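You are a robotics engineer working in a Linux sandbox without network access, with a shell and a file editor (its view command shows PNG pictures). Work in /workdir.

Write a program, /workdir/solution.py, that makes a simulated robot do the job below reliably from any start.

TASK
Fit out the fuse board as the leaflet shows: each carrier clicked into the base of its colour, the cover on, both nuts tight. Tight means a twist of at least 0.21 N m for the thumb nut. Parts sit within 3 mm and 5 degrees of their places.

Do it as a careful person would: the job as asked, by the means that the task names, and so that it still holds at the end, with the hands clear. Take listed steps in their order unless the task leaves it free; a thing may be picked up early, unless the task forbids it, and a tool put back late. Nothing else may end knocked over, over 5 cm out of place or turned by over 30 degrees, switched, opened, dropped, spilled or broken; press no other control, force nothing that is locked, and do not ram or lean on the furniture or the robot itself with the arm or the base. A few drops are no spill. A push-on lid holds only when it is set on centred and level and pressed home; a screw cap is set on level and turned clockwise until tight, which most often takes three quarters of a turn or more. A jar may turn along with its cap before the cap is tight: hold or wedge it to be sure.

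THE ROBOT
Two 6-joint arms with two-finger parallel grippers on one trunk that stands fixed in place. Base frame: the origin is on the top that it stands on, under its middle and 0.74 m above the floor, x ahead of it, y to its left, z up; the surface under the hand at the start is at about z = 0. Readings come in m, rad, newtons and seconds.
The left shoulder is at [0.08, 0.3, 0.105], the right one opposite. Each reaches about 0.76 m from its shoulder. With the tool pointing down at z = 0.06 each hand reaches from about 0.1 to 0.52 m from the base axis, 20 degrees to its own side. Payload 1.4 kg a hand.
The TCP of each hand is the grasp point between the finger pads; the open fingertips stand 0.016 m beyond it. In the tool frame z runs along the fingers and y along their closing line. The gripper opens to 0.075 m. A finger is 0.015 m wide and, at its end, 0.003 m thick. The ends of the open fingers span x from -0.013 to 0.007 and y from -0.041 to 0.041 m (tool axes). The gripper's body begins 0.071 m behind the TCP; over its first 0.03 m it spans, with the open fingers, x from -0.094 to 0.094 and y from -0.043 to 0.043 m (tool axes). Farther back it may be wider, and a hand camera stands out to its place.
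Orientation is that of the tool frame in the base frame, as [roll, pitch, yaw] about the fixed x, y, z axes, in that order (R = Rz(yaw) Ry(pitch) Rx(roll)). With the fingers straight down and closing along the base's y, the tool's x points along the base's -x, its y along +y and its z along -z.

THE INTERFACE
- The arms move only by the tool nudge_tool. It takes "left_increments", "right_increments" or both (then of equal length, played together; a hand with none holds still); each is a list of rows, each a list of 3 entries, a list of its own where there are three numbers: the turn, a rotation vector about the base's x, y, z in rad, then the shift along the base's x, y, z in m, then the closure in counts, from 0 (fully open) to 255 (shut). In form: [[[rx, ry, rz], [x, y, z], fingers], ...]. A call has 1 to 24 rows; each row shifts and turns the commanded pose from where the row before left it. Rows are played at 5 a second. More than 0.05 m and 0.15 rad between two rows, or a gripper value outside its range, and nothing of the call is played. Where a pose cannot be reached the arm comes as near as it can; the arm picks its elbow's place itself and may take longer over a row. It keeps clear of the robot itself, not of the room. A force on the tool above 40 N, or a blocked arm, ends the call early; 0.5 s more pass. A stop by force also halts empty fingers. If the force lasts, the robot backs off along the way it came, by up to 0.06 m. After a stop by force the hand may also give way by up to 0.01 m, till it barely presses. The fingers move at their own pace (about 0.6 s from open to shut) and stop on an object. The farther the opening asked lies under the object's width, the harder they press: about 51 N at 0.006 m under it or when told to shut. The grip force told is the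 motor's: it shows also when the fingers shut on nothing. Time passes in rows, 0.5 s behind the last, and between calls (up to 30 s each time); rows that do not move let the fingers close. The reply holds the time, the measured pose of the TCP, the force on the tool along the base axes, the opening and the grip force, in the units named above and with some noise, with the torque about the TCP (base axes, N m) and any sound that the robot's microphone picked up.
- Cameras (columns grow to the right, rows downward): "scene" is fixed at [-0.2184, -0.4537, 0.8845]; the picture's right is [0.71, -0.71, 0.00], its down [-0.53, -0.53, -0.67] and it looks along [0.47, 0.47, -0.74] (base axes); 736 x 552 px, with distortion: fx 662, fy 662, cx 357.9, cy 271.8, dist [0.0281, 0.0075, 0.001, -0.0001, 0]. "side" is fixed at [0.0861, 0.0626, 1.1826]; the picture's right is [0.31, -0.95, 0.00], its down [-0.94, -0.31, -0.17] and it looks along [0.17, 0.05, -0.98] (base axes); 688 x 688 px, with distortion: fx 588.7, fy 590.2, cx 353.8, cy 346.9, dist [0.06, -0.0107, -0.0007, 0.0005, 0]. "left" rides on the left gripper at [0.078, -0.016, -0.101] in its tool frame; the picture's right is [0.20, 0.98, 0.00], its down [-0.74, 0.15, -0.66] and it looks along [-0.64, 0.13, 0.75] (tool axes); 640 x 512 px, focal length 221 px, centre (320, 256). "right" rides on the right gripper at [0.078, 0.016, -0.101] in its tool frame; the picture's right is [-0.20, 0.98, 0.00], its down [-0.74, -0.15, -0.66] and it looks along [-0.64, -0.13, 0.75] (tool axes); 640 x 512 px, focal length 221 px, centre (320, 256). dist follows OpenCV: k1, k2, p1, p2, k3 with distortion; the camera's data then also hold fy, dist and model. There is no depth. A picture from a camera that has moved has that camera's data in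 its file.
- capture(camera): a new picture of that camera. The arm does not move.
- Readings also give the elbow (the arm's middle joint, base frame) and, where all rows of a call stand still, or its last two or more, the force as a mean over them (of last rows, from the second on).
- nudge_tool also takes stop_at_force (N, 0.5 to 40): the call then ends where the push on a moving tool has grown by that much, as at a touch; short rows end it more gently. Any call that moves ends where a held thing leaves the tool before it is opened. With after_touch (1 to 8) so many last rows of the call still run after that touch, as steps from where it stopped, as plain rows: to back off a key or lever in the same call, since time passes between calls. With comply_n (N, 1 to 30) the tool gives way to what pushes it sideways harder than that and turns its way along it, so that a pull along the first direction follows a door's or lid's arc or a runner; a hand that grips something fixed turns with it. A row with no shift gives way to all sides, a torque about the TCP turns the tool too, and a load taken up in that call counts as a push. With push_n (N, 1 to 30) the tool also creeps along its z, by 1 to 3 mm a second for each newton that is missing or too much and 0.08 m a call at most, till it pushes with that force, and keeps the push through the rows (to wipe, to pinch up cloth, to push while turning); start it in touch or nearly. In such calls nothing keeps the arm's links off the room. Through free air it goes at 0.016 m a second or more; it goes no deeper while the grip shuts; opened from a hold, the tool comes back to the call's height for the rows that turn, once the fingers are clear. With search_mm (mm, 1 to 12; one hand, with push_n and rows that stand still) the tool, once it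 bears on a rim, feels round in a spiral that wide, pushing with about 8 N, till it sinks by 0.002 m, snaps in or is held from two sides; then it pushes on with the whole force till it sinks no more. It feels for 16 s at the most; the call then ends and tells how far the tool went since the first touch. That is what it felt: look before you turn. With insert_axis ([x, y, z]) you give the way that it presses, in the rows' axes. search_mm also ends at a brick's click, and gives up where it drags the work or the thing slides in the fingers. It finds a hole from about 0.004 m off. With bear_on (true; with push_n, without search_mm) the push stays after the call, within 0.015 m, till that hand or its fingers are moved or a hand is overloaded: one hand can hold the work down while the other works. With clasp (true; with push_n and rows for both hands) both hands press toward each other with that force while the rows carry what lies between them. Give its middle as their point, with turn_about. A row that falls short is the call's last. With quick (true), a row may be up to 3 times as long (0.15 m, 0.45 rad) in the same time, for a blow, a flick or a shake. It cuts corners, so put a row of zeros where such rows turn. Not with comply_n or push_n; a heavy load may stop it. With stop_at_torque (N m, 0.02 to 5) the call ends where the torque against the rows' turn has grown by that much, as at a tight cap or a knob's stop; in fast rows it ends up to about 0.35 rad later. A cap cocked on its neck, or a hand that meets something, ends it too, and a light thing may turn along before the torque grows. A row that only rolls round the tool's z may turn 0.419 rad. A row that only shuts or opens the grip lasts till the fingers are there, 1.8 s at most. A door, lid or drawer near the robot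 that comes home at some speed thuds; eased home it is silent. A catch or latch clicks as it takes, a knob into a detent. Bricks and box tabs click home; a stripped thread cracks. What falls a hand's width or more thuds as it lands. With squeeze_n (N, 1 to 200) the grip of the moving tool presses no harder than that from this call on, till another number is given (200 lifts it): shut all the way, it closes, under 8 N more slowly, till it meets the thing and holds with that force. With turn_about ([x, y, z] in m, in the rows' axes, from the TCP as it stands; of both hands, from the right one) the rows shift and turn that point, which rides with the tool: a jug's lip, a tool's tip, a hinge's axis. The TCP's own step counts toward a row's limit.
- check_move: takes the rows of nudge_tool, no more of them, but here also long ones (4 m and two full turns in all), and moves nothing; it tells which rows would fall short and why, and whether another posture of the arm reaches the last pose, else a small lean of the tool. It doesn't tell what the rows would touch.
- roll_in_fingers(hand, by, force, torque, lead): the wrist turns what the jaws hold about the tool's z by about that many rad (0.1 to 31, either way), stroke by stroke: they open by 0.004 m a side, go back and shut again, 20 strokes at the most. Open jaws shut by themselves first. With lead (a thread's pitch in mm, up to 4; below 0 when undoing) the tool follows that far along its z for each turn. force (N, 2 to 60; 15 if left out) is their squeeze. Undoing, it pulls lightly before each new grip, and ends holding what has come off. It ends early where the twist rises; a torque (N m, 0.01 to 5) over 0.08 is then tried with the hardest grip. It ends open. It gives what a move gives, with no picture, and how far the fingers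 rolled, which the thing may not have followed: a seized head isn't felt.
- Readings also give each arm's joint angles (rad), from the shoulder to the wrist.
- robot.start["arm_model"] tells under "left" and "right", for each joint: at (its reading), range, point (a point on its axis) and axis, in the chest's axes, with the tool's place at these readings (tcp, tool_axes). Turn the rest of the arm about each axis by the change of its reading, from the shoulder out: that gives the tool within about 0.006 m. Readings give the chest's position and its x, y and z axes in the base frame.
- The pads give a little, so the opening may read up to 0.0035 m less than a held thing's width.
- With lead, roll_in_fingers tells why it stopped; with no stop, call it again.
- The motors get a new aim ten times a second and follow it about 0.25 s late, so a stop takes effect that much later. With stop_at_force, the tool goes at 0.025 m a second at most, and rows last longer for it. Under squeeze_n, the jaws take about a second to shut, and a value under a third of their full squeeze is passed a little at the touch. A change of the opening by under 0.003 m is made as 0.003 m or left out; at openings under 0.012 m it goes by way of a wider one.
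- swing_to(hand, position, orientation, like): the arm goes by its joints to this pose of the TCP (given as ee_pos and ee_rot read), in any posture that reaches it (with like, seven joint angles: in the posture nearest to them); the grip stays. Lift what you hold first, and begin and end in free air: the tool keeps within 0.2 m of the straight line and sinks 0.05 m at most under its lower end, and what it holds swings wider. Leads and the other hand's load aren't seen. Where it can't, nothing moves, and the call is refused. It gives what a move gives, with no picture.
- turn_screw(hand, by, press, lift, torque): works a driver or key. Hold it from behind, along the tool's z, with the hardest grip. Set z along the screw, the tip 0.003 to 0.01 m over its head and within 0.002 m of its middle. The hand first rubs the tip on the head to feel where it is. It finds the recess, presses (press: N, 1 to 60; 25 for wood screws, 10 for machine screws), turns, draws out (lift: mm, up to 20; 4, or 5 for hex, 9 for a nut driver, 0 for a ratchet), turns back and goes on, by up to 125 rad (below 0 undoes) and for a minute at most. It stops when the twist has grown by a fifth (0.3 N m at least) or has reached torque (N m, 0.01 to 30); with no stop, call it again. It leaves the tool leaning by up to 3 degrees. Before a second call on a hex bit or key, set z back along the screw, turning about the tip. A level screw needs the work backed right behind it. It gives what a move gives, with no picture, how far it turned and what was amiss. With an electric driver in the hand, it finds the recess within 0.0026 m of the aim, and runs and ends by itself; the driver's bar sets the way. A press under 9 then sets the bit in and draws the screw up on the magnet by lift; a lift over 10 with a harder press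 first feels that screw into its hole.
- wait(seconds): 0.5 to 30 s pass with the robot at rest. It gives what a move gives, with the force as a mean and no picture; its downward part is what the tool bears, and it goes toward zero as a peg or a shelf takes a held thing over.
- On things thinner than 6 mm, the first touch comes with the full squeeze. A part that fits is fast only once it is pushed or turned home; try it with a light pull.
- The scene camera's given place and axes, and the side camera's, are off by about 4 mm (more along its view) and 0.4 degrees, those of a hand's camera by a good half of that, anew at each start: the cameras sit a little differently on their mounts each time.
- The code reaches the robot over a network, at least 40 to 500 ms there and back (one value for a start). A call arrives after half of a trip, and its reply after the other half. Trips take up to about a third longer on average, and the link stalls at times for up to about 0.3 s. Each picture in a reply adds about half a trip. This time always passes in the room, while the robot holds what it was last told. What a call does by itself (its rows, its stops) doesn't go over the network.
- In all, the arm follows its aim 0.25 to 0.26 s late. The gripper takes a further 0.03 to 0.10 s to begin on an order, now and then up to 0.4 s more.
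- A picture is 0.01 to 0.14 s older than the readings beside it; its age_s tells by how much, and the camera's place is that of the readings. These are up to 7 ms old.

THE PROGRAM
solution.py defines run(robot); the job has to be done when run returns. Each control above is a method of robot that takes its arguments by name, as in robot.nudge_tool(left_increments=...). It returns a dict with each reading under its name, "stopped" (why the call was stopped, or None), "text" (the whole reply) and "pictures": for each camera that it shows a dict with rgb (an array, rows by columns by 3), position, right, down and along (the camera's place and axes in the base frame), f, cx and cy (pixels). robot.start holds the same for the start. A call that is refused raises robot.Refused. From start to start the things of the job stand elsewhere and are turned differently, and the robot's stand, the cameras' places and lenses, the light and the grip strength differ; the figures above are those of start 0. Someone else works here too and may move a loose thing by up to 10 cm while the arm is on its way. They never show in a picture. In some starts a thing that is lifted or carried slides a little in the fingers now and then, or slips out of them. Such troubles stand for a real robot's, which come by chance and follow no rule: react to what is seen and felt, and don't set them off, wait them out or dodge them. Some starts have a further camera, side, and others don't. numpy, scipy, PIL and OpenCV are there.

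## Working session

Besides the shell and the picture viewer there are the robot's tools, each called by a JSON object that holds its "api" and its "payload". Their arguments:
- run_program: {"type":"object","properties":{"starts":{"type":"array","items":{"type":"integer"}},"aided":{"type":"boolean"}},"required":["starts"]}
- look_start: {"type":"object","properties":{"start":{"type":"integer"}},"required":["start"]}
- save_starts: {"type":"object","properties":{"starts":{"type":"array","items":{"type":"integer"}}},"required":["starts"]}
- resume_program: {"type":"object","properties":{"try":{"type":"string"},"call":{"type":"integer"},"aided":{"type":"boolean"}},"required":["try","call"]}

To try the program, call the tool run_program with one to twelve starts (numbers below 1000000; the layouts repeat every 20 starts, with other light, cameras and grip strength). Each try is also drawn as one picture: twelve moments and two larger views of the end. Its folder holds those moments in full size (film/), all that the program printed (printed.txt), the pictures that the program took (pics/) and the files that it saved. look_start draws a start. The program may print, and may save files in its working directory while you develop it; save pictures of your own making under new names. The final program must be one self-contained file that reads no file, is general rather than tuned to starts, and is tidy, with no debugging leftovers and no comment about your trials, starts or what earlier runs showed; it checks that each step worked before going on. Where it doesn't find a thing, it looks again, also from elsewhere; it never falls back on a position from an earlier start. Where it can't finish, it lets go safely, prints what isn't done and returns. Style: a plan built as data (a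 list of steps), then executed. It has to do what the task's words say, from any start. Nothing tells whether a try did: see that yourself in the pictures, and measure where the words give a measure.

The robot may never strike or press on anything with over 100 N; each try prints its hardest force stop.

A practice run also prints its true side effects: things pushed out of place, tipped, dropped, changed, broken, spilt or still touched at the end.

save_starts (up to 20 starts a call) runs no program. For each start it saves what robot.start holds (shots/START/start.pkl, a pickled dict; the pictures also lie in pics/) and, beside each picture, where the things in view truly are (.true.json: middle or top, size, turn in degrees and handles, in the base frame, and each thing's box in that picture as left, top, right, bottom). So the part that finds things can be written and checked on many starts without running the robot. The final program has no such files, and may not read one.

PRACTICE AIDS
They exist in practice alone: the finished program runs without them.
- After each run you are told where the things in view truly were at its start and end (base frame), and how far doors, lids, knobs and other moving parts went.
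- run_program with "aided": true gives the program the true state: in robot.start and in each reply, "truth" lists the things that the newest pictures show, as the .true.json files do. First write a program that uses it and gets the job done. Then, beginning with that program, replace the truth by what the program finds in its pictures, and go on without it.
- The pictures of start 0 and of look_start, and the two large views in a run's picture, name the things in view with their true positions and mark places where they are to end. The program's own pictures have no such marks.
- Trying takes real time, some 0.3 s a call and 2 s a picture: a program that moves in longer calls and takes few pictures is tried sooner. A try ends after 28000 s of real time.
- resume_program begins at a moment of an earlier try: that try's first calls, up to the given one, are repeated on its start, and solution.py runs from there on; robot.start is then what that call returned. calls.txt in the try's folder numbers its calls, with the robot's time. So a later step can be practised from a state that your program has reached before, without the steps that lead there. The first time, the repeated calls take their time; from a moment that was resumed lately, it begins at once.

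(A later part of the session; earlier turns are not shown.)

```bash
cd /workdir/dev && cat src/c_shapes.py src/f_arm.py
```

```text
# ---------------------------------------------------------------------------- shapes of the things

@dataclass
class Shape:
    """What a thing looks like.

    An edge is its two ends and the normals of the two faces that meet there. A spot is a point
    and a weight: above zero where the thing has its colour, below zero where it has not.
    """
    edges: np.ndarray
    solids: np.ndarray = field(default_factory=lambda: NO_SOLIDS)
    colour: str = None
    spots: np.ndarray = None

    def __add__(self, other):
        return replace(self, edges=np.concatenate([self.edges, other.edges]), solids=join(self.solids, other.solids))

    def coloured(self):
        return self.spots[self.spots[:, 3] > 0, :3]

    def middle(self):
        """The middle of its colour; for one in patches, of the nearest patch."""
        mean = self.coloured.mean(0)
        far = norm(self.coloured - mean, axis=1)
        return mean if far.min() < 0.012 else self.coloured[far.argmin()]

    def painted(self, colour, inside, outside=np.zeros((0, 3))):
        spots = np.r_[np.c_[inside, np.ones(len(inside))], np.c_[outside, -np.ones(len(outside))]]
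        return replace(self, colour=colour, spots=spots)

    def at(self, pose):
        edges = self.edges @ pose[:3, :3].T
        edges[:, :2] += pose[:3, 3]
        return Shape(edges, moved(pose, self.solids))


NO_SHAPE = Shape(np.zeros((0, 4, 3)))


def corners(xs, ys):
    return np.array([(xs[1], ys[0]), (xs[1], ys[1]), (xs[0], ys[1]), (xs[0], ys[0])])


def circle(radius, sides=16):
    angles = np.arange(sides) * 2 * np.pi / sides
    return radius * np.c_[np.cos(angles), np.sin(angles)]


def marking(outline, z):
    """An outline drawn on a face that looks up."""
    up = (0, 0, 1)
    return Shape(np.array([((*a, z), (*b, z), up, up) for a, b in zip(outline, np.roll(outline, -1, 0))]))


def prism(outline, zs):
    """An upright prism over an anticlockwise outline."""
    ends = np.roll(outline, -1, 0)
    walls = [np.array([b[1] - a[1], a[0] - b[0], 0]) / norm(b - a) for a, b in zip(outline, ends)]
    edges = []
    for k, (a, b) in enumerate(zip(outline, ends)):
        edges += [((*a, zs[0]), (*b, zs[0]), walls[k], (0, 0, -1)),
                  ((*a, zs[1]), (*b, zs[1]), walls[k], (0, 0, 1)),
                  ((*a, zs[0]), (*a, zs[1]), walls[k], walls[k - 1])]
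    bounds = np.array([outline.min(0), outline.max(0)]).T * (0.75 if len(outline) > 8 else 1)
    return Shape(np.array(edges), box(*bounds, zs))


def block(xs, ys, zs):
    return prism(corners(xs, ys), zs)


# Bases and carriers: x runs along them, z points up once they are fitted, the origin is in the body's middle.
BASE_SIZE = np.array([0.0516, 0.0217, 0.0239])
CARRIER_SIZE = np.array([0.048, 0.022, 0.0237])
BLADE_SIZE = np.array([0.0025, 0.0098, 0.013])
BLADE_XS = (-0.014, 0.014)


def slots():
    return sum((marking(corners(*centred(0.003, 0.010)) + (x, 0), BASE_SIZE[2] / 2) for x in BLADE_XS), NO_SHAPE)


def blades():
    top = -CARRIER_SIZE[2] / 2
    return sum((block(*centred(*BLADE_SIZE[:2]), (top - BLADE_SIZE[2], top)).at(shift(x)) for x in BLADE_XS), NO_SHAPE)


def lettering(xs, z):
    """Strokes across a label."""
    return Shape(np.array([((x, -0.004, z), (x, 0.004, z), (0, 0, 1), (0, 0, 1)) for x in xs]))


def body_shape(colour, size=np.array([0.0498, 0.0226, 0.0226])):
    """A plain block; by default, what a base and a carrier have in common."""
    return block(*centred(*size)).painted(colour, skin(*centred(*size - 0.006), 0.009))


def base_shape(colour):
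    return body_shape(colour, BASE_SIZE) + slots()


def carrier_shape(colour):
    (length, y, z), bevel = CARRIER_SIZE / 2, 0.003
    profile = np.array([(y, -z), (y, z - bevel), (y - bevel, z), (bevel - y, z), (-y, z - bevel), (-y, -z)])
    edges = prism(profile, (-length, length)).at(turn('z', 90 * DEG) @ turn('x', 90 * DEG)).edges
    return replace(body_shape(colour, CARRIER_SIZE - (0, 0.002, 0.002)), edges=edges) + blades()


NUT_RADIUS = 0.015
NUT_HEIGHT = 0.016


def nut_shape(colour):
    top = NUT_HEIGHT / 2
    shape = prism(circle(NUT_RADIUS), (-top, top)) + marking(circle(0.004, 10), top)
    ring, others = np.r_[circle(0.008, 8), circle(0.012, 12)], np.r_[circle(0.0005, 3), circle(0.021, 15)]
    return shape.painted(colour, np.c_[ring, np.full(20, top)], np.c_[others, np.full(18, top)])


# The cover and the holder: the origin is under the middle, x runs along the cover.
HOOD = (-0.1497, 0.1497), (-0.0366, 0.0366), (0, 0.046)
HANDLE = (-0.0295, 0.0295), (-0.0077, 0.0077), (0.046, 0.0636)
HOLE_X = 0.132


def cover_shape(colour):
    shape = block(*HANDLE) + marking(corners(*HOOD[:2]), HOOD[2][1])
    rim = block(*HOOD[:2], (0, 0.002))
    shape += Shape(rim.edges[1::3], box(*HOOD))
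    for x in (-HOLE_X, HOLE_X):
        shape += marking(circle(0.0043, 8) + (x, 0), HOOD[2][1])
    top = HANDLE[2][1], HANDLE[2][1]
    around = skin(*np.add(HANDLE[:2], (-0.016, 0.016)), (0.055, 0.055), 0.008)
    beside = distances(around, box(*HANDLE)) > 0.012
    return shape.painted(colour, skin(*np.add(HANDLE[:2], (0.003, -0.003)), top, 0.005), around[beside])


def holder_shape(colour):
    shape, top = block(*centred(0.14, 0.1495), (0, 0.02)), 0.02
    holes = list(itertools.product((-0.046, 0, 0.046), (-0.041, 0.041)))
    for hole in holes:
        shape += marking(corners(*centred(0.0122, 0.035)) + hole, top)
    inside = [(x, y + along, top) for x, y in holes for along in (-0.012, 0, 0.012)]
    outside = [(x + across, y, top) for x, y in holes for across in (-0.016, 0.016)] + [(x, 0, top) for x, _ in holes]
    return shape.painted(colour, np.array(inside), np.array(outside))


# The board: its origin is on the table, under the middle of the row of pockets.
COLOURS = ('red', 'white', 'yellow', 'green', 'black', 'blue')
POCKET_PITCH = 0.039
POCKET_SIZE = (0.0523, 0.0231)
POCKET_DEPTH = 0.010
PANEL_TOP = 0.041
PANEL = (-0.1022, 0.048), (-0.1597, 0.1597), (0.0115, PANEL_TOP)
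PLATE = (-0.1221, 0.0667), (-0.1795, 0.1795), (0, 0.0115)
LEGEND = (-0.0796, -0.0431), (-0.1251, 0.1251)
BAR = (-0.095, -0.0835), (-0.0595, 0.0595), (PANEL_TOP, 0.0483)
STUDS = shift(0.0007, 0.132), shift(0.0007, -0.132)
POST_TOP = 0.085
STUD_TOP = 0.106


def pocket_y(colour):
    return (2.5 - COLOURS.index(colour)) * POCKET_PITCH


def board_shape():
    shape = marking(corners(*LEGEND), PANEL_TOP + 0.001) + block(*PANEL) + block(*PLATE)
    shape.solids = join(shape.solids, box(*BAR))
    for colour in COLOURS:
        shape += marking(corners(*centred(*POCKET_SIZE)) + (0, pocket_y(colour)), PANEL_TOP)
    for stud in STUDS:
        shape += (prism(circle(0.007), (PANEL_TOP, POST_TOP)) + prism(circle(0.0028), (POST_TOP, STUD_TOP))).at(stud)
    level = PANEL_TOP, PANEL_TOP
    around = skin(np.add(LEGEND[0], (-0.016, 0.008)), np.add(LEGEND[1], (-0.02, 0.02)), level, 0.008)
    beside = distances(around, box(*LEGEND, (0, 1))) > 0.003
    return shape.painted('white', skin(*np.add(LEGEND, (0.003, -0.003)), level, 0.008), around[beside])



BOARD = board_shape()


def bench_solids():
    """What is kept clear of, in the board's frame: the leaflet, the cartons beside it and the bench's bounds."""
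    leaflet = moved(shift(0.088) @ turn('y', 28 * DEG), box((0, 0.3), (-0.192, 0.238), (-0.01, 0.315)))
    cartons = box((0.05, 0.3), (0.27, 0.62), (0, 0.092)), box((0.04, 0.3), (-0.63, -0.278), (0, 0.092))
    bounds = box((0.3, 1), (-1, 1), (0, 1)), box((-1, 1), (-1, -0.67), (0, 1)), box((-1, 1), (0.85, 1.5), (0, 1))
    return join(leaflet, *cartons, *bounds)


@dataclass(eq=False)
class Kind:
    """A kind of thing: its shape, the boxes that hold it, and the marks that tell it and its top from others."""
    name: str
    shape: callable
    boxes: list
    marks: Shape = None

    def __post_init__(self):
        self.shape = functools.cache(self.shape)
        self.solids = join(*[box(*bounds) for bounds in self.boxes])
        self.points = np.concatenate([skin(*bounds, max(0.012, bounds[0][1] / 8)) for bounds in self.boxes])

    def balls(self, pose):
        return np.c_[put(pose, self.points), np.zeros(len(self.points))]


BASE = Kind('base', base_shape, [centred(*BASE_SIZE)], slots() + slots() + lettering((-0.002, 0.002), BASE_SIZE[2] / 2))
CARRIER = Kind('carrier', carrier_shape, [centred(*CARRIER_SIZE), ((-0.0153, 0.0153), (-0.005, 0.005), (-0.0255, 0))],
               blades() + lettering(np.linspace(-0.014, 0.014, 6), CARRIER_SIZE[2] / 2))
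BODY = Kind('base or carrier', body_shape, [centred(0.0498, 0.0226, 0.0226)])
NUT = Kind('nut', nut_shape, [centred(1.8 * NUT_RADIUS, 1.8 * NUT_RADIUS, NUT_HEIGHT)])
COVER = Kind('cover', cover_shape, [HOOD, HANDLE])
HOLDER = Kind('holder', holder_shape, [centred(0.14, 0.15) + [(0, 0.02)]])

# ---------------------------------------------------------------------------- moving an arm

class Trouble(Exception):
    """A step went wrong; it may be tried again."""


def read_pose(reply, name):
    pose = shift(*reply[f'{name}_ee_pos'])
    pose[:3, :3] = Rotation.from_euler('xyz', reply[f'{name}_ee_rot']).as_matrix()
    return pose


class Arm:
    """One arm. Goals are true poses; the aim is what the motors were last told, which friction keeps ahead."""
    BACKLASH = np.array([0.14, 0, 0, 0, 0.08, 0.06]) * DEG
    FRICTION = np.array([0.35, 0.3, 0.4, 0.48, 0.55, 0.4]) * DEG
    FRICTION_PER_NM = np.array([0, 0.055, 0, 0, 0, 0]) * DEG

    def __init__(self, robot, name, calibration):
        self.robot, self.name, self.side, self.calibration = robot, name, SIDES[name], calibration
        self.reply = robot.start
        self.aim, self.aim_known = read_pose(self.reply, name), False
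        self.mount = inv(self.aim) @ camera_pose(robot.start['pictures'][name])
        self.q = joints_for(self.side, self.aim)
        self.parked = posture(self.side, -10 * DEG, 0.2, 0.2, 22 * DEG)
        self.closure = 0
        self.load = self.hold = self.held_by = None
        self.heard = ''

    @property
    def pose(self):
        return self.calibration.hand(self.side, self.q)

    @property
    def opening(self):
        return self.reply[f'{self.name}_width']

    def solids(self, q=None):
        q = self.q if q is None else q
        offsets, seat = self.calibration.errors(self.side, q)
        return arm_solids(self.side, q + offsets, self.opening, seat)

    def load_balls(self):
        return self.load.kind.balls(self.hold) if self.load else NO_BALLS

    def call(self, control, **arguments):
        self.reply = getattr(self.robot, control)(**arguments)
        self.heard += self.reply['text']
        motors = joints_for(self.side, read_pose(self.reply, self.name))
        self.q = np.clip(self.q, motors - self.BACKLASH, motors + self.BACKLASH)
        self.carry_load()
        return self.reply

    def carry_load(self):
        if self.load:
            self.load.pose = self.pose @ self.hold

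    def find_aim(self):
        """After a stop the aim is only roughly known: set it anew, to where the hand is."""
        if not self.aim_known:
            try:
                here = read_pose(self.reply, self.name)
                self.call('swing_to', hand=self.name, position=list(self.reply[f'{self.name}_ee_pos']),
                          orientation=list(self.reply[f'{self.name}_ee_rot']),
                          like=list(self.reply[f'{self.name}_joint angles']))
                self.aim, self.aim_known = here, True
            except self.robot.Refused:
                pass

    def send(self, aims, **options):
        """Play these aims as rows; tells whether all of them were played."""
        rows, previous = [], self.aim
        for aim in aims:
            step = aim[:3, 3] - previous[:3, 3]
            spin = Rotation.from_matrix(aim[:3, :3] @ previous[:3, :3].T).as_rotvec()
            count = int(max(norm(step) / 0.048, norm(spin) / 0.145)) + 1
            rows += [[list(spin / count), list(step / count), self.closure]] * count
            previous = aim
        for first in range(0, len(rows), 24):
            reply = self.call('nudge_tool', **{f'{self.name}_increments': rows[first:first + 24]}, **options)
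            if reply['stopped'] or 'out of reach' in reply['text']:
                self.aim, self.aim_known = read_pose(reply, self.name), False
                return False
        self.aim = previous
        if 'push_n' in options or 'comply_n' in options:
            self.aim, self.aim_known = read_pose(self.reply, self.name), False
        return True

    def friction(self, q):
        return self.FRICTION + self.FRICTION_PER_NM * abs(weight_torques(self.side, q))

    def follow(self, path, **options):
        """Go through these joint readings, with each joint's aim ahead of it by its friction."""
        if not np.isfinite(path).all():
            raise Trouble('a pose is out of reach')
        start, friction = self.q, self.friction(path[-1])
        lead = np.nan_to_num(joints_for(self.side, self.aim) - start)
        aims, previous = [], start
        for q in path:
            way = np.where(abs(q - previous) > 0.02 * DEG, np.sign(q - previous), 0)
            lead = np.where(way == 0, lead, way * np.maximum(way * lead, friction))
            lead = np.clip(lead, -2 * friction, 2 * friction)
            aims.append(tool_pose(self.side, np.clip(q + lead, LOWEST - 0.1, HIGHEST + 0.02)))
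            previous = q
        return self.send(aims, **options)

    def go(self, goal, pace=0.02, **options):
        """Move the tool in a straight line, by so much a row at the most."""
        start = self.pose
        distance, angle = gap(start, goal)
        count = int(max(distance / pace, angle / (4 * pace))) + 1
        return self.follow(self.calibration.readings_for(self.side, line(start, goal, count)), **options)

    def glide(self, goal):
        """Go to these joint readings by the joints, easing off and in."""
        tips = tool_pose(self.side, np.linspace(self.q, goal, 9))
        distance, angle = (steps.sum() for steps in gap(tips[:-1], tips[1:]))
        count = min(int(max(distance / 0.03, angle / 0.09, abs(goal - self.q).max() / 0.09)) + 2, 48)
        shares = (1 - np.cos(np.arange(1, count + 1) * np.pi / count)) / 2
        return self.follow(self.q + shares[:, None] * (goal - self.q))

    def move(self, goal, pace=0.02, **options):
        """Go in a straight line where nothing should be in the way."""
        if not self.go(goal, pace, **options):
            raise Trouble(f'the {self.name} hand was stopped')

    def settle(self, goal, within=0.5 * MM, tries=4):
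        for _ in range(tries):
            distance, angle = gap(self.pose, goal)
            if distance < within and angle < 10 * within:
                break
            self.move(goal, pace=0.008)

    def grip(self, opening, force=None):
        """Open to this width or, with a force, close on what lies between the fingers."""
        self.closure = int(np.clip(round(255 * (1 - opening / FULL_OPENING)), 0, 255))
        self.send([self.aim], squeeze_n=force or 200)

    def view_from(self, pose, opening, picture=None):
        """What the hand's camera takes in with the tool at this pose."""
        own_solids = moved(inv(self.mount), grown(hand_solids(opening), 2 * MM))
        return View(picture or self.robot.start['pictures'][self.name], pose @ self.mount, own_solids)

    def picture(self):
        return self.view_from(self.pose, self.opening, self.robot.capture(camera=self.name)['pictures'][self.name])
```

```bash
cd /workdir/dev && cat src/d_vision.py src/e_calibration.py src/g_finding.py
```

```text
# ---------------------------------------------------------------------------- pictures

def camera_pose(picture):
    pose = shift(*picture['position'])
    u, _, vt = np.linalg.svd(np.array([picture['right'], picture['down'], picture['along']]).T)
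    pose[:3, :3] = u @ vt
    return pose


def sample(image, pixels):
    """The image's values at these pixels (an array of any shape), zero outside it."""
    flat = pixels.reshape(-1, 2).astype(np.float32)
    padded = np.resize(flat, (len(flat) // 1024 + 1, 1024, 2))
    values = cv2.remap(image, padded, None, cv2.INTER_LINEAR)
    return values.reshape((-1,) + image.shape[2:])[:len(flat)].reshape(pixels.shape[:-1] + image.shape[2:])


class View:
    """A picture, the pose of its camera, and what stands in the camera's way (in the camera's frame)."""

    def __init__(self, picture, pose, own_solids=NO_SOLIDS):
        self.picture, self.pose, self.own_solids = picture, pose, own_solids
        self.focal = np.array([picture['f'], picture.get('fy', picture['f'])], float)
        self.centre = np.array([picture['cx'], picture['cy']]) - 0.5
        self.size = np.array(np.shape(picture['rgb'])[1::-1])

    def rgb(self):
        rgb = np.asarray(self.picture['rgb'], np.float32)
        if self.picture.get('dist') is None:
            return rgb
        matrix = np.diag([*self.focal, 1.0])
        matrix[:2, 2] = self.centre
        return cv2.undistort(rgb, matrix, np.array(self.picture['dist'], float))

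    def project(self, points):
        """Pixels for points of the camera's frame."""
        return points[..., :2] / np.maximum(points[..., 2:], 1e-4) * self.focal + self.centre

    def pixels(self, points):
        return self.project(put(inv(self.pose), points))

    def rays(self, pixels):
        plane = (pixels - self.centre) / self.focal
        return np.concatenate([plane, np.ones_like(plane[..., :1])], -1) @ self.pose[:3, :3].T

    def on_level(self, pixels, z):
        rays, eye = self.rays(pixels), self.pose[:3, 3]
        return eye + rays * (z - eye[2]) / np.minimum(rays[..., 2:], -1e-6)

    def shows(self, points, solids=NO_SOLIDS):
        """Which of these points lie in the picture with nothing in front of them."""
        local = put(inv(self.pose), points)
        pixels = self.project(local)
        shown = (local[:, 2] > 0.02) & (pixels > 4).all(1) & (pixels < self.size - 5).all(1)
        shown[shown] = ~hidden(np.zeros(3), local[shown], join(self.own_solids, moved(inv(self.pose), solids)))
        return shown

    def edge_map(self):
        """How clearly an edge runs through each pixel, and which way: gx gx, gx gy, gy gy."""
        smooth = cv2.GaussianBlur(np.log(self.rgb + 25), (0, 0), 1.2)
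        gx, gy = cv2.Sobel(smooth, -1, 1, 0) / 8, cv2.Sobel(smooth, -1, 0, 1) / 8
        tensor = np.stack([(gx * gx).sum(2), (gx * gy).sum(2), (gy * gy).sum(2)], -1)
        return tensor / (tensor[..., :1] + tensor[..., 2:] + 0.003)

    def colour_maps(self):
        """For each colour, how surely each pixel has it; the table's wood is the reference for the lighting."""
        rgb = cv2.GaussianBlur(self.rgb, (0, 0), 0.7) / 255
        hsv = cv2.cvtColor(rgb, cv2.COLOR_RGB2HSV)
        hue, saturation, value = (hsv[..., 0] + 60) % 360 - 60, hsv[..., 1], hsv[..., 2]
        wood = (abs(hue - 30) < 12) & (abs(saturation - 0.53) < 0.22) & (value > 0.3)
        wood_hue, wood_saturation, _ = np.median(np.r_[hsv[wood][::4], [(30, 0.53, 0)] * 500], axis=0)
        golden = hue - wood_hue + 35 * (saturation - wood_saturation)
        chroma = saturation * value
        coloured = ramp(chroma, 0.04, 0.08)
        least = rgb.min(2)
        usual = [cv2.resize(cv2.medianBlur(np.uint8(255 * image[::4, ::4]), 25), tuple(self.size)) / np.float32(255)
                 for image in (least, value)]
        return {
            'cream': ramp(least - usual[0], 0.08, 0.22) * ramp(saturation, 0.5, 0.4),
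            'dark': ramp(value / (usual[1] + 0.01), 0.7, 0.45),
            'red': ramp(hue + 22 - 28 * saturation, 9, 4) * ramp(hue, -35, -25) * ramp(chroma, 0.13, 0.2),
            'yellow': ramp(golden, 8, 13) * ramp(hue, 75, 66) * ramp(saturation, 0.2, 0.3) * coloured,
            'brass': ramp(golden, 4, 9) * ramp(hue, 75, 66) * ramp(saturation, 0.2, 0.3) * coloured,
            'green': ramp(hue, 62, 75) * ramp(hue, 185, 170) * ramp(saturation, 0.15, 0.25) * ramp(chroma, 0.03, 0.06),
            'blue': ramp(hue, 190, 200) * ramp(hue, 265, 250) * ramp(saturation, 0.3, 0.42) * coloured,
            'white': ramp(saturation, wood_saturation * 0.62, wood_saturation * 0.42) * ramp(value, 0.3, 0.45),
            'black': ramp(value, 0.42, 0.32) * ramp(rgb[..., 0] - rgb[..., 2], 0.08, 0.04) * ramp(chroma, 0.13, 0.08),
        }

    def nearest_edges(self, pixels, normals, reach):
        """For each pixel, how far along its normal the best edge lies, and how strong that is."""
        steps = np.arange(-reach - 1.5, reach + 1.6, 0.5)
        line = pixels[:, None] + normals[:, None] * steps[:, None]
        sideways = (normals[:, ::-1] * (1, -1))[:, None]
        profile = sum(sample(self.rgb, line + k * sideways) for k in (-1, 0, 1)) / 3
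        strength, sharpness = (norm(values[:, 4:] - values[:, :-4], axis=2) + norm(values[:, 3:-1] - values[:, 1:-3], axis=2)
                               for values in (profile, profile ** 2))
        strength /= profile.mean((1, 2))[:, None] + 50
        steps, rows = steps[3:-3], np.arange(len(pixels))
        peaks = strength[:, 1:-1] * (strength[:, 1:-1] >= np.maximum(strength[:, :-2], strength[:, 2:]))
        best = ((np.minimum(peaks, 1) + 0.05 * peaks) * np.exp(-0.8 * (steps / reach) ** 2)).argmax(1)
        # Bright sides bleed into dark ones; in squared values, which go as the light, they do not.
        exact = (sharpness[:, 1:-1] * (abs(steps - steps[best, None]) < 0.6)).argmax(1)
        before, middle, after = (sharpness[rows, exact + k] for k in range(3))
        curve = np.minimum(before - 2 * middle + after, -1e-6)
        return steps[exact] + np.clip(0.25 * (before - after) / curve, -0.4, 0.4), peaks[rows, best]


@dataclass
class Trace:
    """Points along the edges of a shape that a view shows."""
    points: np.ndarray
    pixels: np.ndarray
    normals: np.ndarray
    edge: np.ndarray
    slopes: np.ndarray


def trace(view, shape, pose, solids, step=3.0):
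    """Slopes tell how many pixels each point moves across its edge for a twist of the shape."""
    local = inv(view.pose) @ pose
    start, end, face, other = np.swapaxes(shape.edges, 0, 1)
    toward = inv(local)[:3, 3] - (start + end) / 2
    distance = norm(toward, axis=1)
    facing, facing_too = ((toward * normal).sum(1) > 0.03 * distance for normal in (face, other))
    bend = (face * other).sum(1)
    visible = np.where((bend > 0.8) & (bend < 0.999), facing != facing_too, facing | facing_too)
    length = norm(np.cross(end - start, toward), axis=1) / distance ** 2 * view.focal[0]
    counts = np.where(visible, np.clip(length / step, length > 1.5, 100), 0).astype(int)
    edge = np.repeat(np.arange(len(counts)), counts)
    share = (np.arange(len(edge)) - np.repeat(counts.cumsum() - counts, counts) + 1) / (counts[edge] + 1)
    points = start[edge] + (end - start)[edge] * share[:, None]
    shown = view.shows(put(pose, points), join(solids, moved(pose, grown(shape.solids, -0.7 * MM))))
    points, edge = points[shown], edge[shown]
    seen = put(local, points)
    pixels = view.project(seen)
    along = view.project(put(local, points + (end - start)[edge] * 1e-3)) - pixels
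    normals = along[:, ::-1] * (-1, 1) / (norm(along, axis=1, keepdims=True) + 1e-12)
    across = normals * view.focal / seen[:, 2:]
    push = np.c_[across, -(across * seen[:, :2]).sum(1) / seen[:, 2]] @ local[:3, :3]
    return Trace(points, pixels, normals, edge, np.c_[push, np.cross(points, push)])


@dataclass
class Fit:
    """A pose found in a picture; weight and pull are the normal equations of its edges, for a twist of it."""
    pose: np.ndarray
    support: float = 0.0
    count: int = 0
    colour: float = 0.0
    weight: np.ndarray = None
    pull: np.ndarray = None


def shown_spots(view, shape, pose, solids):
    """The shape's spots that the view shows, weighted so that the right colour on all of them scores 1."""
    if shape.colour is None:
        return np.zeros((0, 3)), np.zeros(0)
    spots = shape.spots[view.shows(put(pose, shape.spots[:, :3]), solids)]
    return spots[:, :3], spots[:, 3] / np.where(spots[:, 3] > 0, (spots[:, 3] > 0).sum(), (spots[:, 3] < 0).sum())


def rough_fit(view, shape, pose, doubt, solids):
    """The twist, in standard deviations, that lays the shape best on the picture: a narrowing random search."""
    edges = trace(view, shape, pose, solids, step=5.0)
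    spots, weights = shown_spots(view, shape, pose, solids)
    middle, scatter = np.zeros(doubt.shape[1]), np.eye(doubt.shape[1])
    if len(edges.points) < 8:
        return middle
    nx, ny = edges.normals.T
    match = np.c_[nx * nx - 0.35, 2 * nx * ny, ny * ny - 0.35] / len(nx)
    random, best = np.random.default_rng(0), middle
    for _ in range(10):
        unsure = np.median(norm(edges.slopes @ doubt @ scatter, axis=1))
        if unsure < 0.7:
            break
        blur = np.clip(0.4 * unsure, 0.5, 5)
        tries = middle + 1.2 * random.normal(size=(int(np.clip(250 * unsure, 400, 1500)), len(middle))) @ scatter.T
        tries[0] = best
        poses = inv(view.pose) @ pose @ twist(tries @ doubt.T)
        on_edges = sample(cv2.GaussianBlur(view.edge_map, (0, 0), blur), view.project(put(poses, edges.points)))
        rating = 2 * np.einsum('tpk,pk->t', on_edges, match) - 0.002 * (tries ** 2).sum(1)
        if len(spots):
            colour = cv2.GaussianBlur(view.colour_maps[shape.colour], (0, 0), blur)
            rating += sample(colour, view.project(put(poses, spots))) @ weights
        leaders = tries[np.argsort(-rating)[:len(tries) // 25]]
        best, middle = leaders[0], leaders.mean(0)
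        scatter = np.linalg.cholesky(0.85 * np.atleast_2d(np.cov(leaders.T)) + 0.1 * scatter @ scatter.T)
    return best


def fit(view, shape, pose, doubt, solids=NO_SOLIDS, search=True):
    """Lay a shape's edges on those of a picture, starting from a pose that is only this unsure."""
    amount = rough_fit(view, shape, pose, doubt, solids) if search else np.zeros(doubt.shape[1])
    for reach in (3.5, 2.5, 2.0, 1.5):
        found = pose @ twist(doubt @ amount)
        edges = trace(view, shape, found, solids)
        if len(edges.points) < 8:
            return Fit(pose)
        offsets, strength = view.nearest_edges(edges.pixels, edges.normals, reach)
        trust = np.clip(strength / 0.3, 0, 1) ** 2 / 0.3 ** 2 / np.maximum(1, np.bincount(edges.edge)[edges.edge] / 5)
        slopes, step = edges.slopes @ doubt, np.zeros(len(amount))
        for _ in range(4):
            weights = trust / (1 + ((offsets - slopes @ step) / (0.35 * reach)) ** 2) ** 1.5
            step = np.linalg.solve((slopes.T * weights) @ slopes + np.eye(len(step)),
                                   (slopes.T * weights) @ offsets - amount)
        amount = amount + step
    left = offsets - slopes @ step
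    support = np.mean(np.clip(strength / 0.25, 0, 1) * np.exp(-(left / 1.0) ** 2))
    weighted = edges.slopes.T * weights
    found = pose @ twist(doubt @ amount)
    spots, shares = shown_spots(view, shape, found, solids)
    colour = sample(view.colour_maps[shape.colour], view.pixels(put(found, spots))) @ shares if len(spots) else 0.0
    return Fit(found, support, len(left), colour, weighted @ edges.slopes, weighted @ left)


# ---------------------------------------------------------------------------- where the hands truly are

class Calibration:
    """A Kalman filter on the board's place and on how far each hand lies from its readings.

    The board is the landmark. An arm has lasting errors (joint zeros, sag under its weight, the tool's
    seat) and passing ones (joints, tool) that fade as it moves on.
    """
    ARM = np.r_[[1.4 * DEG] * 6, [0.15 * DEG] * 4, [2.5 * MM] * 3, [0.5 * DEG] * 3,
                [0.2 * DEG] * 6, [0.6 * MM] * 3, [0.1 * DEG] * 3]
    PASSING = np.arange(len(ARM)) >= 16
    FADING_TRAVEL = 0.8
    NUDGE = 1e-6

    def __init__(self):
        self.board_guess = None
        self.prior = np.r_[25 * MM, 25 * MM, 3 * DEG, self.ARM, self.ARM]
        self.state = np.zeros(len(self.prior))
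        self.covariance = np.diag(self.prior ** 2)
        self.rows = {side: 3 + k * len(self.ARM) + np.arange(len(self.ARM)) for k, side in enumerate((1, -1))}
        self.posture = {1: np.zeros(6), -1: np.zeros(6)}

    def board(self, state=None):
        x, y, yaw = (self.state if state is None else state)[..., :3].T
        return self.board_guess @ shift(x, y) @ turn('z', yaw)

    def fading(self, side, q):
        travel = norm(q - self.posture[side], axis=-1, keepdims=True)
        return np.where(self.PASSING, np.exp(-travel / self.FADING_TRAVEL), 1)

    def errors(self, side, q, state=None):
        """What the true joint angles have beyond these readings, and the tool's pose on its seat."""
        errors = (self.state if state is None else state)[..., self.rows[side]] * self.fading(side, q)
        zeros, sag, seat, joints, tool = np.split(errors, (6, 10, 16, 22), -1)
        bent = (sag + 0.12 * DEG) @ np.eye(6)[1:5] * (weight_torques(side, q) - (0, 6, 5, 0, 0, 0))
        return zeros + bent + joints, twist(seat + tool)

    def hand(self, side, q, state=None):
        """The true pose of the tool at these joint readings."""
        offsets, seat = self.errors(side, q, state)
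        return tool_pose(side, q + offsets) @ seat

    def readings_for(self, side, goal):
        """The joint readings at which the tool truly has this pose; NaN where there are none."""
        q = joints_for(side, goal)
        for _ in range(3):
            offsets, seat = self.errors(side, np.where(np.isfinite(q), q, self.posture[side]))
            q = joints_for(side, goal @ inv(seat)) - offsets
        return q

    def arrive(self, side, q):
        kept = np.ones(len(self.state))
        kept[self.rows[side]] = self.fading(side, q)
        self.state = self.state * kept
        self.covariance = self.covariance * np.outer(kept, kept) + np.diag(self.prior ** 2 * (1 - kept ** 2))
        self.posture[side] = q

    def nudged(self):
        """The state with each entry in turn a little greater, for finding slopes."""
        return self.state + self.NUDGE * np.eye(len(self.state))

    def correct(self, slopes, weight, pull):
        """Take in a measurement that has these slopes, given as its normal equations."""
        gain = self.covariance @ slopes.T @ inv(np.eye(len(pull)) + weight @ slopes @ self.covariance @ slopes.T)
        self.state = self.state + gain @ pull
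        self.covariance = self.covariance - gain @ weight @ slopes @ self.covariance
        self.covariance = (self.covariance + self.covariance.T) / 2

    def learn_level(self, side, q, point):
        """A point that was seen here may lie on the bench; if that is likely, correct the filter by it."""
        seen, noise = put(inv(self.hand(side, q)), point), 2 * MM
        slopes = (put(self.hand(side, q, self.nudged()), seen)[None, :, 2] - point[2]) / self.NUDGE
        if point[2] ** 2 < 2.5 ** 2 * (slopes @ self.covariance @ slopes.T + noise ** 2):
            self.correct(slopes, np.eye(1) / noise ** 2, -point[2:] / noise ** 2)

    def learn(self, side, q, view, shape, solids):
        """Find the board in a hand's picture and correct the filter; tells whether it was found."""
        self.arrive(side, q)
        board, hand = self.board(), self.hand(side, q)
        mount = inv(hand) @ view.pose
        slopes = untwist(inv(board) @ hand @ inv(self.hand(side, q, self.nudged())) @ self.board(self.nudged())).T / self.NUDGE
        expected = slopes @ self.covariance @ slopes.T
        for widened in (1.5, 1.0, 2.5):
            found = fit(view, shape, board, widened * np.linalg.cholesky(expected), solids)
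            if found.count < 150:
                return False
            if found.support > 0.68:
                break
        else:
            return False
        self.correct(slopes, found.weight, found.weight @ untwist(inv(board) @ found.pose) + found.pull)
        view.pose = self.hand(side, q) @ mount
        return True



# ---------------------------------------------------------------------------- finding things

def grid(xs, ys, step):
    x, y = np.meshgrid(np.arange(*xs, step), np.arange(*ys, step))
    return np.c_[x.ravel(), y.ravel(), np.zeros(x.size)]


def likely_poses(view, shape, places, turns, solids, apart, count):
    """The poses that lay the shape's spots best on its colour: its coloured middle over one of the
    places, turned in one of these ways. They come with their ratings, the best first."""
    spots = shape.spots[np.random.default_rng(0).permutation(len(shape.spots))[:120]]
    inside = spots[:, 3] > 0
    weights = np.where(inside, 1 / inside.sum(), -1 / max((~inside).sum(), 1))
    middles = put(turns, shape.middle)
    colour = cv2.GaussianBlur(view.colour_maps[shape.colour], (0, 0), 1.0)
    raised = places + (0, 0, middles[:, 2].mean())
    coloured = sample(cv2.dilate(colour, None), view.pixels(raised)) > 0.5
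    places = places[coloured][view.shows(raised[coloured], solids)]
    if not len(places):
        return []
    poses = shift(*(places[:, None] - middles * (1, 1, 0)).T) @ turns[:, None]
    ratings = np.array([sample(colour, view.project(put(inv(view.pose) @ row, spots[:, :3]))) @ weights for row in poses])
    best_turn, best = ratings.argmax(0), ratings.max(0)
    found = []
    while len(found) < count and best.max() > 0.25:
        k = best.argmax()
        found.append((best[k], poses[best_turn[k], k]))
        best[norm(places - places[k], axis=1) < apart] = 0
    return found


def find_board(view, solids):
    """The board's likeliest fit in a picture, wherever it stands before the robot."""
    turns = turn('z', np.arange(-45, 46, 3) * DEG)
    guesses = likely_poses(view, BOARD, grid((0.2, 0.7), (-0.5, 0.5), 0.008), turns, solids, 0.03, 6)
    fits = [fit(view, BOARD, pose, spread(10, (2, 2, 3)), solids) for _, pose in guesses]
    return max(fits, key=lambda found: found.support * min(found.count, 200) * found.colour, default=Fit(np.eye(4)))


QUARTER_TURNS = turn('x', np.arange(4) * 90 * DEG)


def mark_votes(view, pose, solids):
    """How well a picture bears out that a block is a base or a carrier, at each quarter turn about its length."""
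    votes = np.zeros((2, 4))
    for (row, kind), quarters in itertools.product(enumerate((BASE, CARRIER)), range(4)):
        shape = kind.shape(None)
        found = fit(view, shape, pose @ QUARTER_TURNS[quarters], spread(1.5, 1.5), solids, search=False)
        marks = trace(view, replace(kind.marks, solids=shape.solids), found.pose, solids)
        if len(marks.points):
            offsets, strength = view.nearest_edges(marks.pixels, marks.normals, 1.5)
            votes[row, quarters] = (np.clip(strength / 0.18, 0, 1) * np.exp(-offsets ** 2) - 0.35).sum()
    return votes


@dataclass(eq=False)
class Thing:
    """A thing on the bench, with the clarity and the eye of the picture that its pose is from."""
    kind: Kind
    colour: str
    pose: np.ndarray
    clarity: float = 0.0
    eye: np.ndarray = None
    votes: np.ndarray = field(default_factory=lambda: np.zeros((2, 4)))
    taken_for: Kind = None
    loose: bool = True

    def __str__(self):
        return f'{self.colour} {self.kind.name}' if self.is_block else self.kind.name

    @property
    def is_block(self):
        return self.colour in COLOURS

    @property
    def shape(self):
        return self.kind.shape(self.colour)

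    @property
    def solids(self):
        return moved(self.pose, self.kind.solids)

    @property
    def middle(self):
        return put(self.pose, self.shape.middle)

    @property
    def foot(self):
        """The point under its origin at the level of its lowest face."""
        return self.pose[:3, 3] + (0, 0, (self.kind.points @ self.pose[2, :3].round()).min())

    def clarity_in(self, view, solids):
        shown = view.shows(put(self.pose, self.shape.coloured), solids).mean()
        return shown ** 3 * 0.2 / max(norm(self.middle - view.pose[:3, 3]), 0.2)

    def fit_in(self, view, solids, across_mm, up_mm, tilt_deg, turn_deg, shape=None):
        doubt = spread((across_mm, across_mm, up_mm), (tilt_deg, tilt_deg, 0.01 if self.kind is NUT else turn_deg))
        return fit(view, shape or self.shape, self.pose, respread(doubt, shift(*-self.pose[:3, 3]) @ self.pose), solids)

    def chances(self):
        """For a block, its votes with what is usual: a base mostly stands and a carrier mostly lies."""
        ups = (self.pose @ QUARTER_TURNS)[:, 2, 2]
        return self.votes + 4 * np.array([ups > 0.7, abs(ups) < 0.7])

    def lead_as(self, kind):
        as_base, as_carrier = self.chances().max(1)
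        return (as_base - as_carrier) * {BASE: 1, CARRIER: -1}.get(kind, 0)

    @property
    def lead(self):
        return np.diff(np.sort(self.chances().ravel()))[-1] if self.is_block else np.inf

    def decide(self):
        chances = self.chances() + 1000 * np.array([[self.taken_for is BASE], [self.taken_for is CARRIER]])
        row, quarters = np.unravel_index(chances.argmax(), (2, 4))
        self.kind, self.pose = (BASE, CARRIER)[row], self.pose @ QUARTER_TURNS[quarters]
        self.votes = np.roll(self.votes, -quarters, 1)

    def seen_at(self, pose, view, solids):
        """Take in a sighting: its pose unless a clearer one is known, and what it tells of a block's kind."""
        if self.is_block:
            alike = pose @ np.r_[QUARTER_TURNS, turn('z', np.pi) @ QUARTER_TURNS]
            pose = alike[gap(self.pose, alike)[1].argmin()]
        clarity = replace(self, pose=pose).clarity_in(view, solids)
        if clarity > 0.8 * self.clarity or norm(pose[:3, 3] - self.pose[:3, 3]) > 0.015 / clarity:
            self.pose, self.clarity, self.eye = pose, clarity, view.pose[:3, 3]
        if self.is_block and self.lead < 25:
            self.votes = self.votes + mark_votes(view, pose, solids)
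            self.decide()


def convincing(found, kind):
    least = {NUT: (0.5, 18, 0.4), COVER: (0.62, 120, 0.78), HOLDER: (0.7, 100, 0.5)}.get(kind, (0.58, 25, 0.5))
    return np.greater((found.support, found.count, found.colour), least).all()


def sightings(view, wanted, places, solids):
    """The things of these kinds and colours that a picture shows, resting on these places."""
    found, things, eye = [], [], view.pose[:3, 3]
    for kind, colour in wanted:
        rest = shift(z=-kind.points[:, 2].min())
        turns = rest[None] if kind is NUT else turn('z', np.arange(0, 180, 10) * DEG) @ rest
        for rating, pose in likely_poses(view, kind.shape(colour), places, turns, solids, 0.025, 4):
            thing = Thing(kind, colour, pose)
            if rating > 0.38 and thing.clarity_in(view, solids) > 0.25:
                laid = thing.fit_in(view, solids, 4, 1.8, 0.7, 6)
                if convincing(laid, kind):
                    found.append((laid.support + 0.5 * laid.colour, replace(thing, pose=laid.pose)))
    for _, thing in sorted(found, key=lambda sighting: -sighting[0]):
        behind = eye + 1.2 * (thing.middle - eye)
        if not hidden(eye, behind[None], grown(join(*[other.solids for other in things]), 0.003))[0]:
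            things.append(thing)
    return things
```

```bash
cd /workdir/dev && cat src/h_world.py src/i_looking.py
```

```text
# ---------------------------------------------------------------------------- the bench as it is known

class World:
    """The arms, the board and the things that have been seen; it knows where there is room."""
    BEFORE_LOOKING = join(box((0.13, 1), (-1, 1), (0, 0.07)), box((0.52, 1), (-1, 1), (0, 1)))
    TRAVEL_ROOM = 0.025

    def __init__(self, robot):
        self.robot = robot
        self.calibration = Calibration()
        self.arms = [Arm(robot, name, self.calibration) for name in SIDES]
        self.things, self.eyes = [], []
        self.unseen = self.BEFORE_LOOKING[:1]
        self.random = np.random.default_rng(0)

    @property
    def board(self):
        return self.calibration.board()

    def other(self, arm):
        return self.arms[self.arms[0] is arm]

    def fixed_solids(self):
        if self.calibration.board_guess is None:
            return self.BEFORE_LOOKING
        return moved(self.board, join(BOARD.solids, bench_solids()))

    def thing_solids(self, without=()):
        return join(*[thing.solids for thing in self.things if thing not in without])

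    def scenery(self, arm, without=()):
        """All that an arm could run into, but for the arms, its own load and the table."""
        return join(self.fixed_solids(), self.unseen, self.thing_solids([arm.load, *without]), MAST, foot_solids(-arm.side))

    def obstacles(self, arm, without=(), other_q=None):
        return join(self.scenery(arm, without), self.other(arm).solids(other_q))

    def screens(self, arm, without=()):
        """What may hide something from a hand's camera, but for the board and the hand itself."""
        other = self.other(arm)
        return join(moved(self.board, bench_solids()), self.thing_solids(without), MAST, foot_solids(1), foot_solids(-1),
                    grown(other.solids(), -0.002))

    def resting_places(self):
        """Points on the bench and on the holder where a loose thing may lie."""
        bench = grid((-0.02, 0.75), self.board[1, 3] + np.array([-0.64, 0.64]), 0.005)
        bench = bench[distances(put(inv(self.board), bench), box(*PANEL[:2], (-1, 1))) > 0]
        on_holder = [put(thing.pose, grid(*HOLDER.boxes[0][:2], 0.005) + (0, 0, HOLDER.boxes[0][2][1]))
                     for thing in self.things if thing.kind is HOLDER]
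        return np.concatenate([bench, *on_holder])

    def notice(self, view, screens):
        """Bring the list of things up to date with a picture: the big ones first, as they hide small ones."""
        eye = view.pose[:3, 3]
        self.eyes.append(eye)
        for wanted in ([(HOLDER, 'dark'), (COVER, 'cream')], [(NUT, 'brass')] + [(BODY, colour) for colour in COLOURS]):
            sought = [thing for thing in self.things if thing.loose and thing.colour in [colour for _, colour in wanted]]
            firm = [thing.solids for thing in self.things
                    if not thing.loose or thing.kind in (HOLDER, COVER) and thing not in sought]
            solids = join(screens, moved(self.board, BOARD.solids), *firm)
            places = self.resting_places()
            seen = [self.enter(sighting, view, solids)
                    for sighting in sightings(view, wanted, places[norm(places - eye, axis=1) < 0.6], solids)]
            for thing in sought:
                if thing not in seen and thing in self.things:
                    self.miss(thing, view, join(solids, self.thing_solids([thing])))

    def enter(self, sighting, view, solids):
        """List a sighting, as a thing that is known already or as a new one."""
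        single = sighting.kind in (COVER, HOLDER)
        rivals = [thing for thing in self.things if thing.loose and (
            thing.kind is sighting.kind if single else norm(thing.middle - sighting.middle) < 0.028)]
        thing = next((thing for thing in rivals if thing.colour == sighting.colour), sighting)
        thing.seen_at(sighting.pose, view, solids)
        if thing is sighting and any(rival.clarity > thing.clarity for rival in rivals):
            return None
        self.things = [thing] + [other for other in self.things if other not in rivals and not (
            single and other.loose and hidden(other.eye, other.middle[None], thing.solids)[0])]
        return thing

    def miss(self, thing, view, solids):
        """A picture that should show a thing does not: strike it out if its colour is gone too, else doubt it."""
        clarity = thing.clarity_in(view, solids)
        around = thing.middle + np.c_[circle(0.03, 8), np.zeros(8)]
        if clarity > min(0.5, 0.7 * thing.clarity) and view.shows(around).all():
            thing.clarity *= 0.7
            if thing.fit_in(view, solids, 4, 2, 1, 4).colour < 0.3 or thing.clarity < 0.2:
                self.things.remove(thing)

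    def room(self, arm, q, solids, opening, load=NO_BALLS):
        """How near the arm, its hand and the balls of a load come to anything, at these joint readings."""
        offsets, seat = self.calibration.errors(arm.side, q)
        links = link_poses(arm.side, q + offsets)
        hand = put_balls(links[-1] @ seat, np.r_[hand_balls(arm.side, round(opening / MM)), load])
        balls = np.concatenate([hand, arm_balls(arm.side, q + offsets)], -2)
        return np.minimum.reduce([clearance(balls, join(solids, TABLE)), clearance(hand, foot_solids(arm.side)),
                                  clearance(put_balls(inv(links[1]), hand), UPPER_ARM)])

    def route(self, arm, goal, solids, load):
        """Postures to pass on the way to these joint readings: the shortest free way among random ones."""
        def room(q):
            return self.room(arm, q, solids, arm.opening, load)

        def free(a, b):
            path = np.linspace(a, b, int(abs(b - a).max() / 0.04) + 3)
            tips = tool_pose(arm.side, path)[:, :3, 3]
            needed = [end_room - MM + 0.25 * norm(tips - tip, axis=1) for end_room, tip in zip(end_rooms, end_tips)]
            return (room(path) >= np.minimum(np.minimum(*needed), self.TRAVEL_ROOM)).all()

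        ends = np.array([arm.q, goal])
        end_rooms, end_tips = room(ends), tool_pose(arm.side, ends)[:, :3, 3]
        if free(*ends):
            return [goal]
        raised = joints_for(arm.side, shift(z=np.array([[0.03], [0.06]])) @ tool_pose(arm.side, ends)).reshape(-1, 6)
        scattered = self.random.uniform(ends.min(0), ends.max(0), (80, 6)) + self.random.normal(0, 0.25, (80, 6))
        scattered[::2, 1:4] = self.random.normal((-0.1, 1.6, 1.1), 0.25, (40, 3))
        stops = np.r_[raised, scattered]
        stops = stops[slack(stops) > 0.03]
        stops = np.r_[ends, stops[room(stops) > 0.6 * self.TRAVEL_ROOM]]
        cost, checked = norm(stops[:, None] - stops, axis=2) + 0.5, set()
        for _ in range(150):
            way, before = [0], dijkstra(cost, indices=1, return_predecessors=True)[1]
            while way[-1] != 1 and before[way[-1]] >= 0:
                way.append(before[way[-1]])
            if way[-1] != 1:
                break
            for leg in zip(way, way[1:]):
                if leg not in checked and not free(*stops[list(leg)]):
                    cost[leg] = cost[leg[::-1]] = np.inf
                    break
                checked.add(leg)
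            else:
                return stops[way[1:]]
        raise Trouble('there is no free way')

    def travel(self, arm, goal):
        """Take an arm, and what it holds, through free air to these joint readings."""
        if slack(goal) < -0.02:
            raise Trouble('a pose is out of reach')
        arm.find_aim()
        for stop in self.route(arm, goal, self.obstacles(arm), arm.load_balls()):
            if not arm.glide(stop):
                raise Trouble('the arm was stopped on its way')


# ---------------------------------------------------------------------------- looking around

class Scout:
    """Takes the hands' cameras to where they see what is wanted, and tells the world what they saw."""

    def __init__(self, world):
        self.world = world

    def park(self, arm):
        self.world.travel(arm, arm.parked)

    def bring(self, arm, q):
        """Take one arm to these readings, once the other one is out of its way."""
        other = self.world.other(arm)
        if abs(other.q - other.parked).max() > 0.1:
            self.park(other)
        self.world.travel(arm, q)

    def glance(self, arm):
        """Take a picture and, if it shows the board, learn from it where the hand is."""
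        world, view = self.world, arm.picture()
        view.board_found = world.calibration.learn(arm.side, arm.q, view, BOARD, world.screens(arm))
        arm.carry_load()
        return view

    def look(self, arm):
        view = self.glance(arm)
        self.world.notice(view, self.world.screens(arm, without=self.world.things))
        return view

    def hiding(self, arm, thing):
        """All that may hide a thing from a hand's camera, but for the hand itself."""
        return join(self.world.screens(arm, without=[thing]), moved(self.world.board, BOARD.solids))

    def inspect(self, arm, thing):
        """From close by, find just how a loose thing lies (it may stand on its blades or lean), and what is around it."""
        world, view = self.world, self.glance(arm)
        solids, ray = self.hiding(arm, thing), thing.middle - view.pose[:3, 3]
        shape = (BODY if thing.is_block else thing.kind).shape(thing.colour)
        fits = [(replace(thing, pose=along(ray * rise / ray[2]) @ thing.pose).fit_in(view, solids, 6, 5, tilt, 5, shape), doubt)
                for rise, tilt, doubt in ((0, 2, 0), (0.012, 2, 0.04), (-0.012, 2, 0.04), (0.003, 9, 0.06))]
        found = max(fits, key=lambda offer: offer[0].support + 0.3 * offer[0].colour - offer[1])[0]
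        if convincing(found, thing.kind):
            if abs(found.pose[2, 3] - thing.pose[2, 3]) > 0.008:
                thing.votes = np.zeros((2, 4))
            thing.clarity = 0
            thing.seen_at(found.pose, view, solids)
            self.locate(view, thing, solids)
            if abs(thing.pose[2, :3]).max() > np.cos(5 * DEG):
                hand = arm.pose
                world.calibration.learn_level(arm.side, arm.q, thing.foot)
                thing.pose, view.pose = arm.pose @ inv(hand) @ [thing.pose, view.pose]
            thing.clarity, thing.loose = 1.3, False
        seen, _ = not thing.loose, world.notice(view, world.screens(arm, without=world.things))
        thing.loose = True
        if not seen:
            thing.clarity *= 0.5
            raise Trouble(f'the {thing} is not where it was')

    def locate(self, view, thing, solids, mm=2.0, degrees=1.5):
        """Refine the pose of a thing that is known about this well; tells whether the picture shows it there."""
        found = thing.fit_in(view, solids, mm, mm, degrees, degrees)
        if convincing(found, thing.kind):
            thing.pose = found.pose
        return found.colour > 0.4

    def measure_hold(self, arm, view):
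        """See how the load sits in the fingers: it can have slid along them, but not across."""
        thing, grip = arm.load, arm.held_by
        hold = twist(untwist(arm.hold @ grip.tool) * (1, 0, 1, 0, 1, 0)) @ inv(grip.tool)
        for widened in (1, 2.5):
            doubt = spread((3 * widened, 1.5, 3 * widened), (0.8, 3 * widened, 0.8))
            found = fit(view, thing.shape, arm.pose @ hold, respread(doubt, hold), self.hiding(arm, thing))
            if convincing(found, thing.kind):
                arm.hold = inv(arm.pose) @ found.pose
                return arm.carry_load()
        raise Trouble(f'the {thing} is not seen in the hand')

    def find(self, kind, colour):
        """The loose thing of this kind and colour; if none is known for sure, the bench is looked over again."""
        def alike():
            return [thing for thing in self.world.things if thing.loose and thing.colour == colour]

        def enough():
            return len(alike()) > (kind is BASE) or any(thing.lead_as(kind) > 8 for thing in alike())

        for _ in range(3):
            if not enough():
                self.survey(enough)
        if not alike():
            raise Trouble(f'no {colour} {kind.name} was found')
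        best = max(alike(), key=lambda thing: thing.lead_as(kind) + thing.clarity)
        for thing in alike():
            if thing.is_block:
                thing.taken_for = kind if thing is best else None
                thing.decide()
        return best

    def lock_on(self):
        """Find the board, and from it where each hand truly is."""
        world = self.world
        for arm in world.arms:
            arm.grip(0.004)
            self.park(arm)
        for swing, arm in itertools.product((40, 20, 60, 0), world.arms):
            self.bring(arm, posture(arm.side, swing * DEG, 0.27, 0.2, 30 * DEG))
            found = find_board(arm.picture(), world.other(arm).solids())
            if found.support > 0.7 and found.count > 300 and found.colour > 0.55:
                world.calibration.board_guess = shift(*found.pose[:2, 3]) @ turn('z', heading(found.pose))
                break
        else:
            raise Trouble('the board was not found')
        for arm in (arm, world.other(arm)):
            found = 0
            for distance in (0.34, 0.3, 0.26, 0.36, 0.3, 0.26, 0.3):
                if found < 3:
                    found += self.look_at(put(world.board, skin(*LEGEND, (0.045, 0.045), 0.05)), distance, [arm]).board_found
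            if not found:
                raise Trouble(f'the {arm.name} hand does not see the board')

    def look_at(self, points, distance, arms=None, subject=None):
        """Take a picture of these points from about this far, and from elsewhere than the last ones."""
        world, middle, offers = self.world, points.mean(0), []
        for arm in arms or world.arms:
            count, random = 600, world.random
            outward = np.arctan2(middle[1] - arm.side * SHOULDER[1], middle[0] - SHOULDER[0])
            tools = tool_down(outward + random.normal(0, 35 * DEG, count), random.uniform(-20, 55, count) * DEG)
            tools = tools @ turn('x', random.normal(0, 8 * DEG, count))
            ahead = np.c_[-random.uniform(0.05, 0.35, count), random.normal(0, 0.2, count), np.ones(count)]
            sights = np.einsum('nij,nj->ni', tools[:, :3, :3], ahead / norm(ahead, axis=1, keepdims=True))
            eyes = middle - sights * distance * random.uniform(0.9, 1.3, (count, 1))
            tools[:, :3, 3] = eyes - put(tools, arm.mount[:3, 3])
            q = world.calibration.readings_for(arm.side, tools)
            novelty = norm(eyes[:, None] - np.reshape([np.ones(3)] + world.eyes[-4:], (-1, 3)), axis=2).min(1)
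            merit = (ramp(novelty, 0, 0.5 * distance) - sights[:, 2] - 1.5 * norm(eyes - middle, axis=1) / distance
                     - 0.08 * norm(q - arm.q, axis=1))
            offers += [(merit[k], arm, q[k], tools[k]) for k in np.flatnonzero(slack(q) > 0.08)]
        screens = join(world.fixed_solids(), world.thing_solids([subject]))
        screens = screens[[distances(points, solid[None]).min() > 0 for solid in screens]]
        for _, arm, q, tool in sorted(offers, key=lambda offer: -offer[0]):
            if (arm.view_from(tool, arm.opening).shows(points, screens).mean() > 0.7
                    and world.room(arm, q, world.obstacles(arm, other_q=world.other(arm).parked), arm.opening) > 0.02):
                self.bring(arm, q)
                return self.look(arm)
        raise Trouble('there is no place to look from')

    def survey(self, enough=lambda: False):
        """Look over the bench, view by view, till all of it has been seen well or enough has been found."""
        world, fixed = self.world, self.world.fixed_solids()
        for arm in world.arms:
            self.park(arm)
            arm.grip(0.004)
        places = grid((0.02, 0.7), (-0.72, 0.72), 0.03) + (0, 0, 0.02)
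        places = places[(distances(places, join(fixed, MAST)) > 0.005) & (abs(places[:, 1] - world.board[1, 3]) < 0.62)]
        offers = []
        for arm in world.arms:
            swing, reach, pitch = world.random.uniform((-100 * DEG, 0.15, 5 * DEG), (100 * DEG, 0.4, 40 * DEG), (120, 3)).T
            q = posture(arm.side, swing, reach, world.random.uniform(0.14, 0.22, 120), pitch)
            q = q[slack(q) > 0.05]
            obstacles = world.obstacles(arm, other_q=world.other(arm).parked)
            for q in q[world.room(arm, q, obstacles, arm.opening) > 0.03]:
                view = arm.view_from(world.calibration.hand(arm.side, q), arm.opening)
                sights = view.pose[:3, 3] - places
                far = norm(sights, axis=1)
                seen = view.shows(places, join(fixed, MAST, foot_solids(arm.side))) & view.shows(places + (0, 0, 0.03))
                offers.append((arm, q, seen * ramp(far, 0.55, 0.3) * ramp(sights[:, 2] / far, 0.45, 0.75)))
        wanted, chosen = np.full(len(places), 1.5), []
        while len(chosen) < 20:
            arm, q, sight = max(offers, key=lambda offer: np.minimum(offer[2], wanted) @ wanted)
            if np.minimum(sight, wanted) @ wanted < 4:
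                break
            wanted = np.maximum(wanted - sight, 0)
            chosen.append((arm, q))
        for arm, q in sorted(chosen, key=lambda offer: (offer[0].side, offer[1][0])):
            if enough():
                break
            self.bring(arm, q)
            self.look(arm)
        world.unseen = NO_SOLIDS
```

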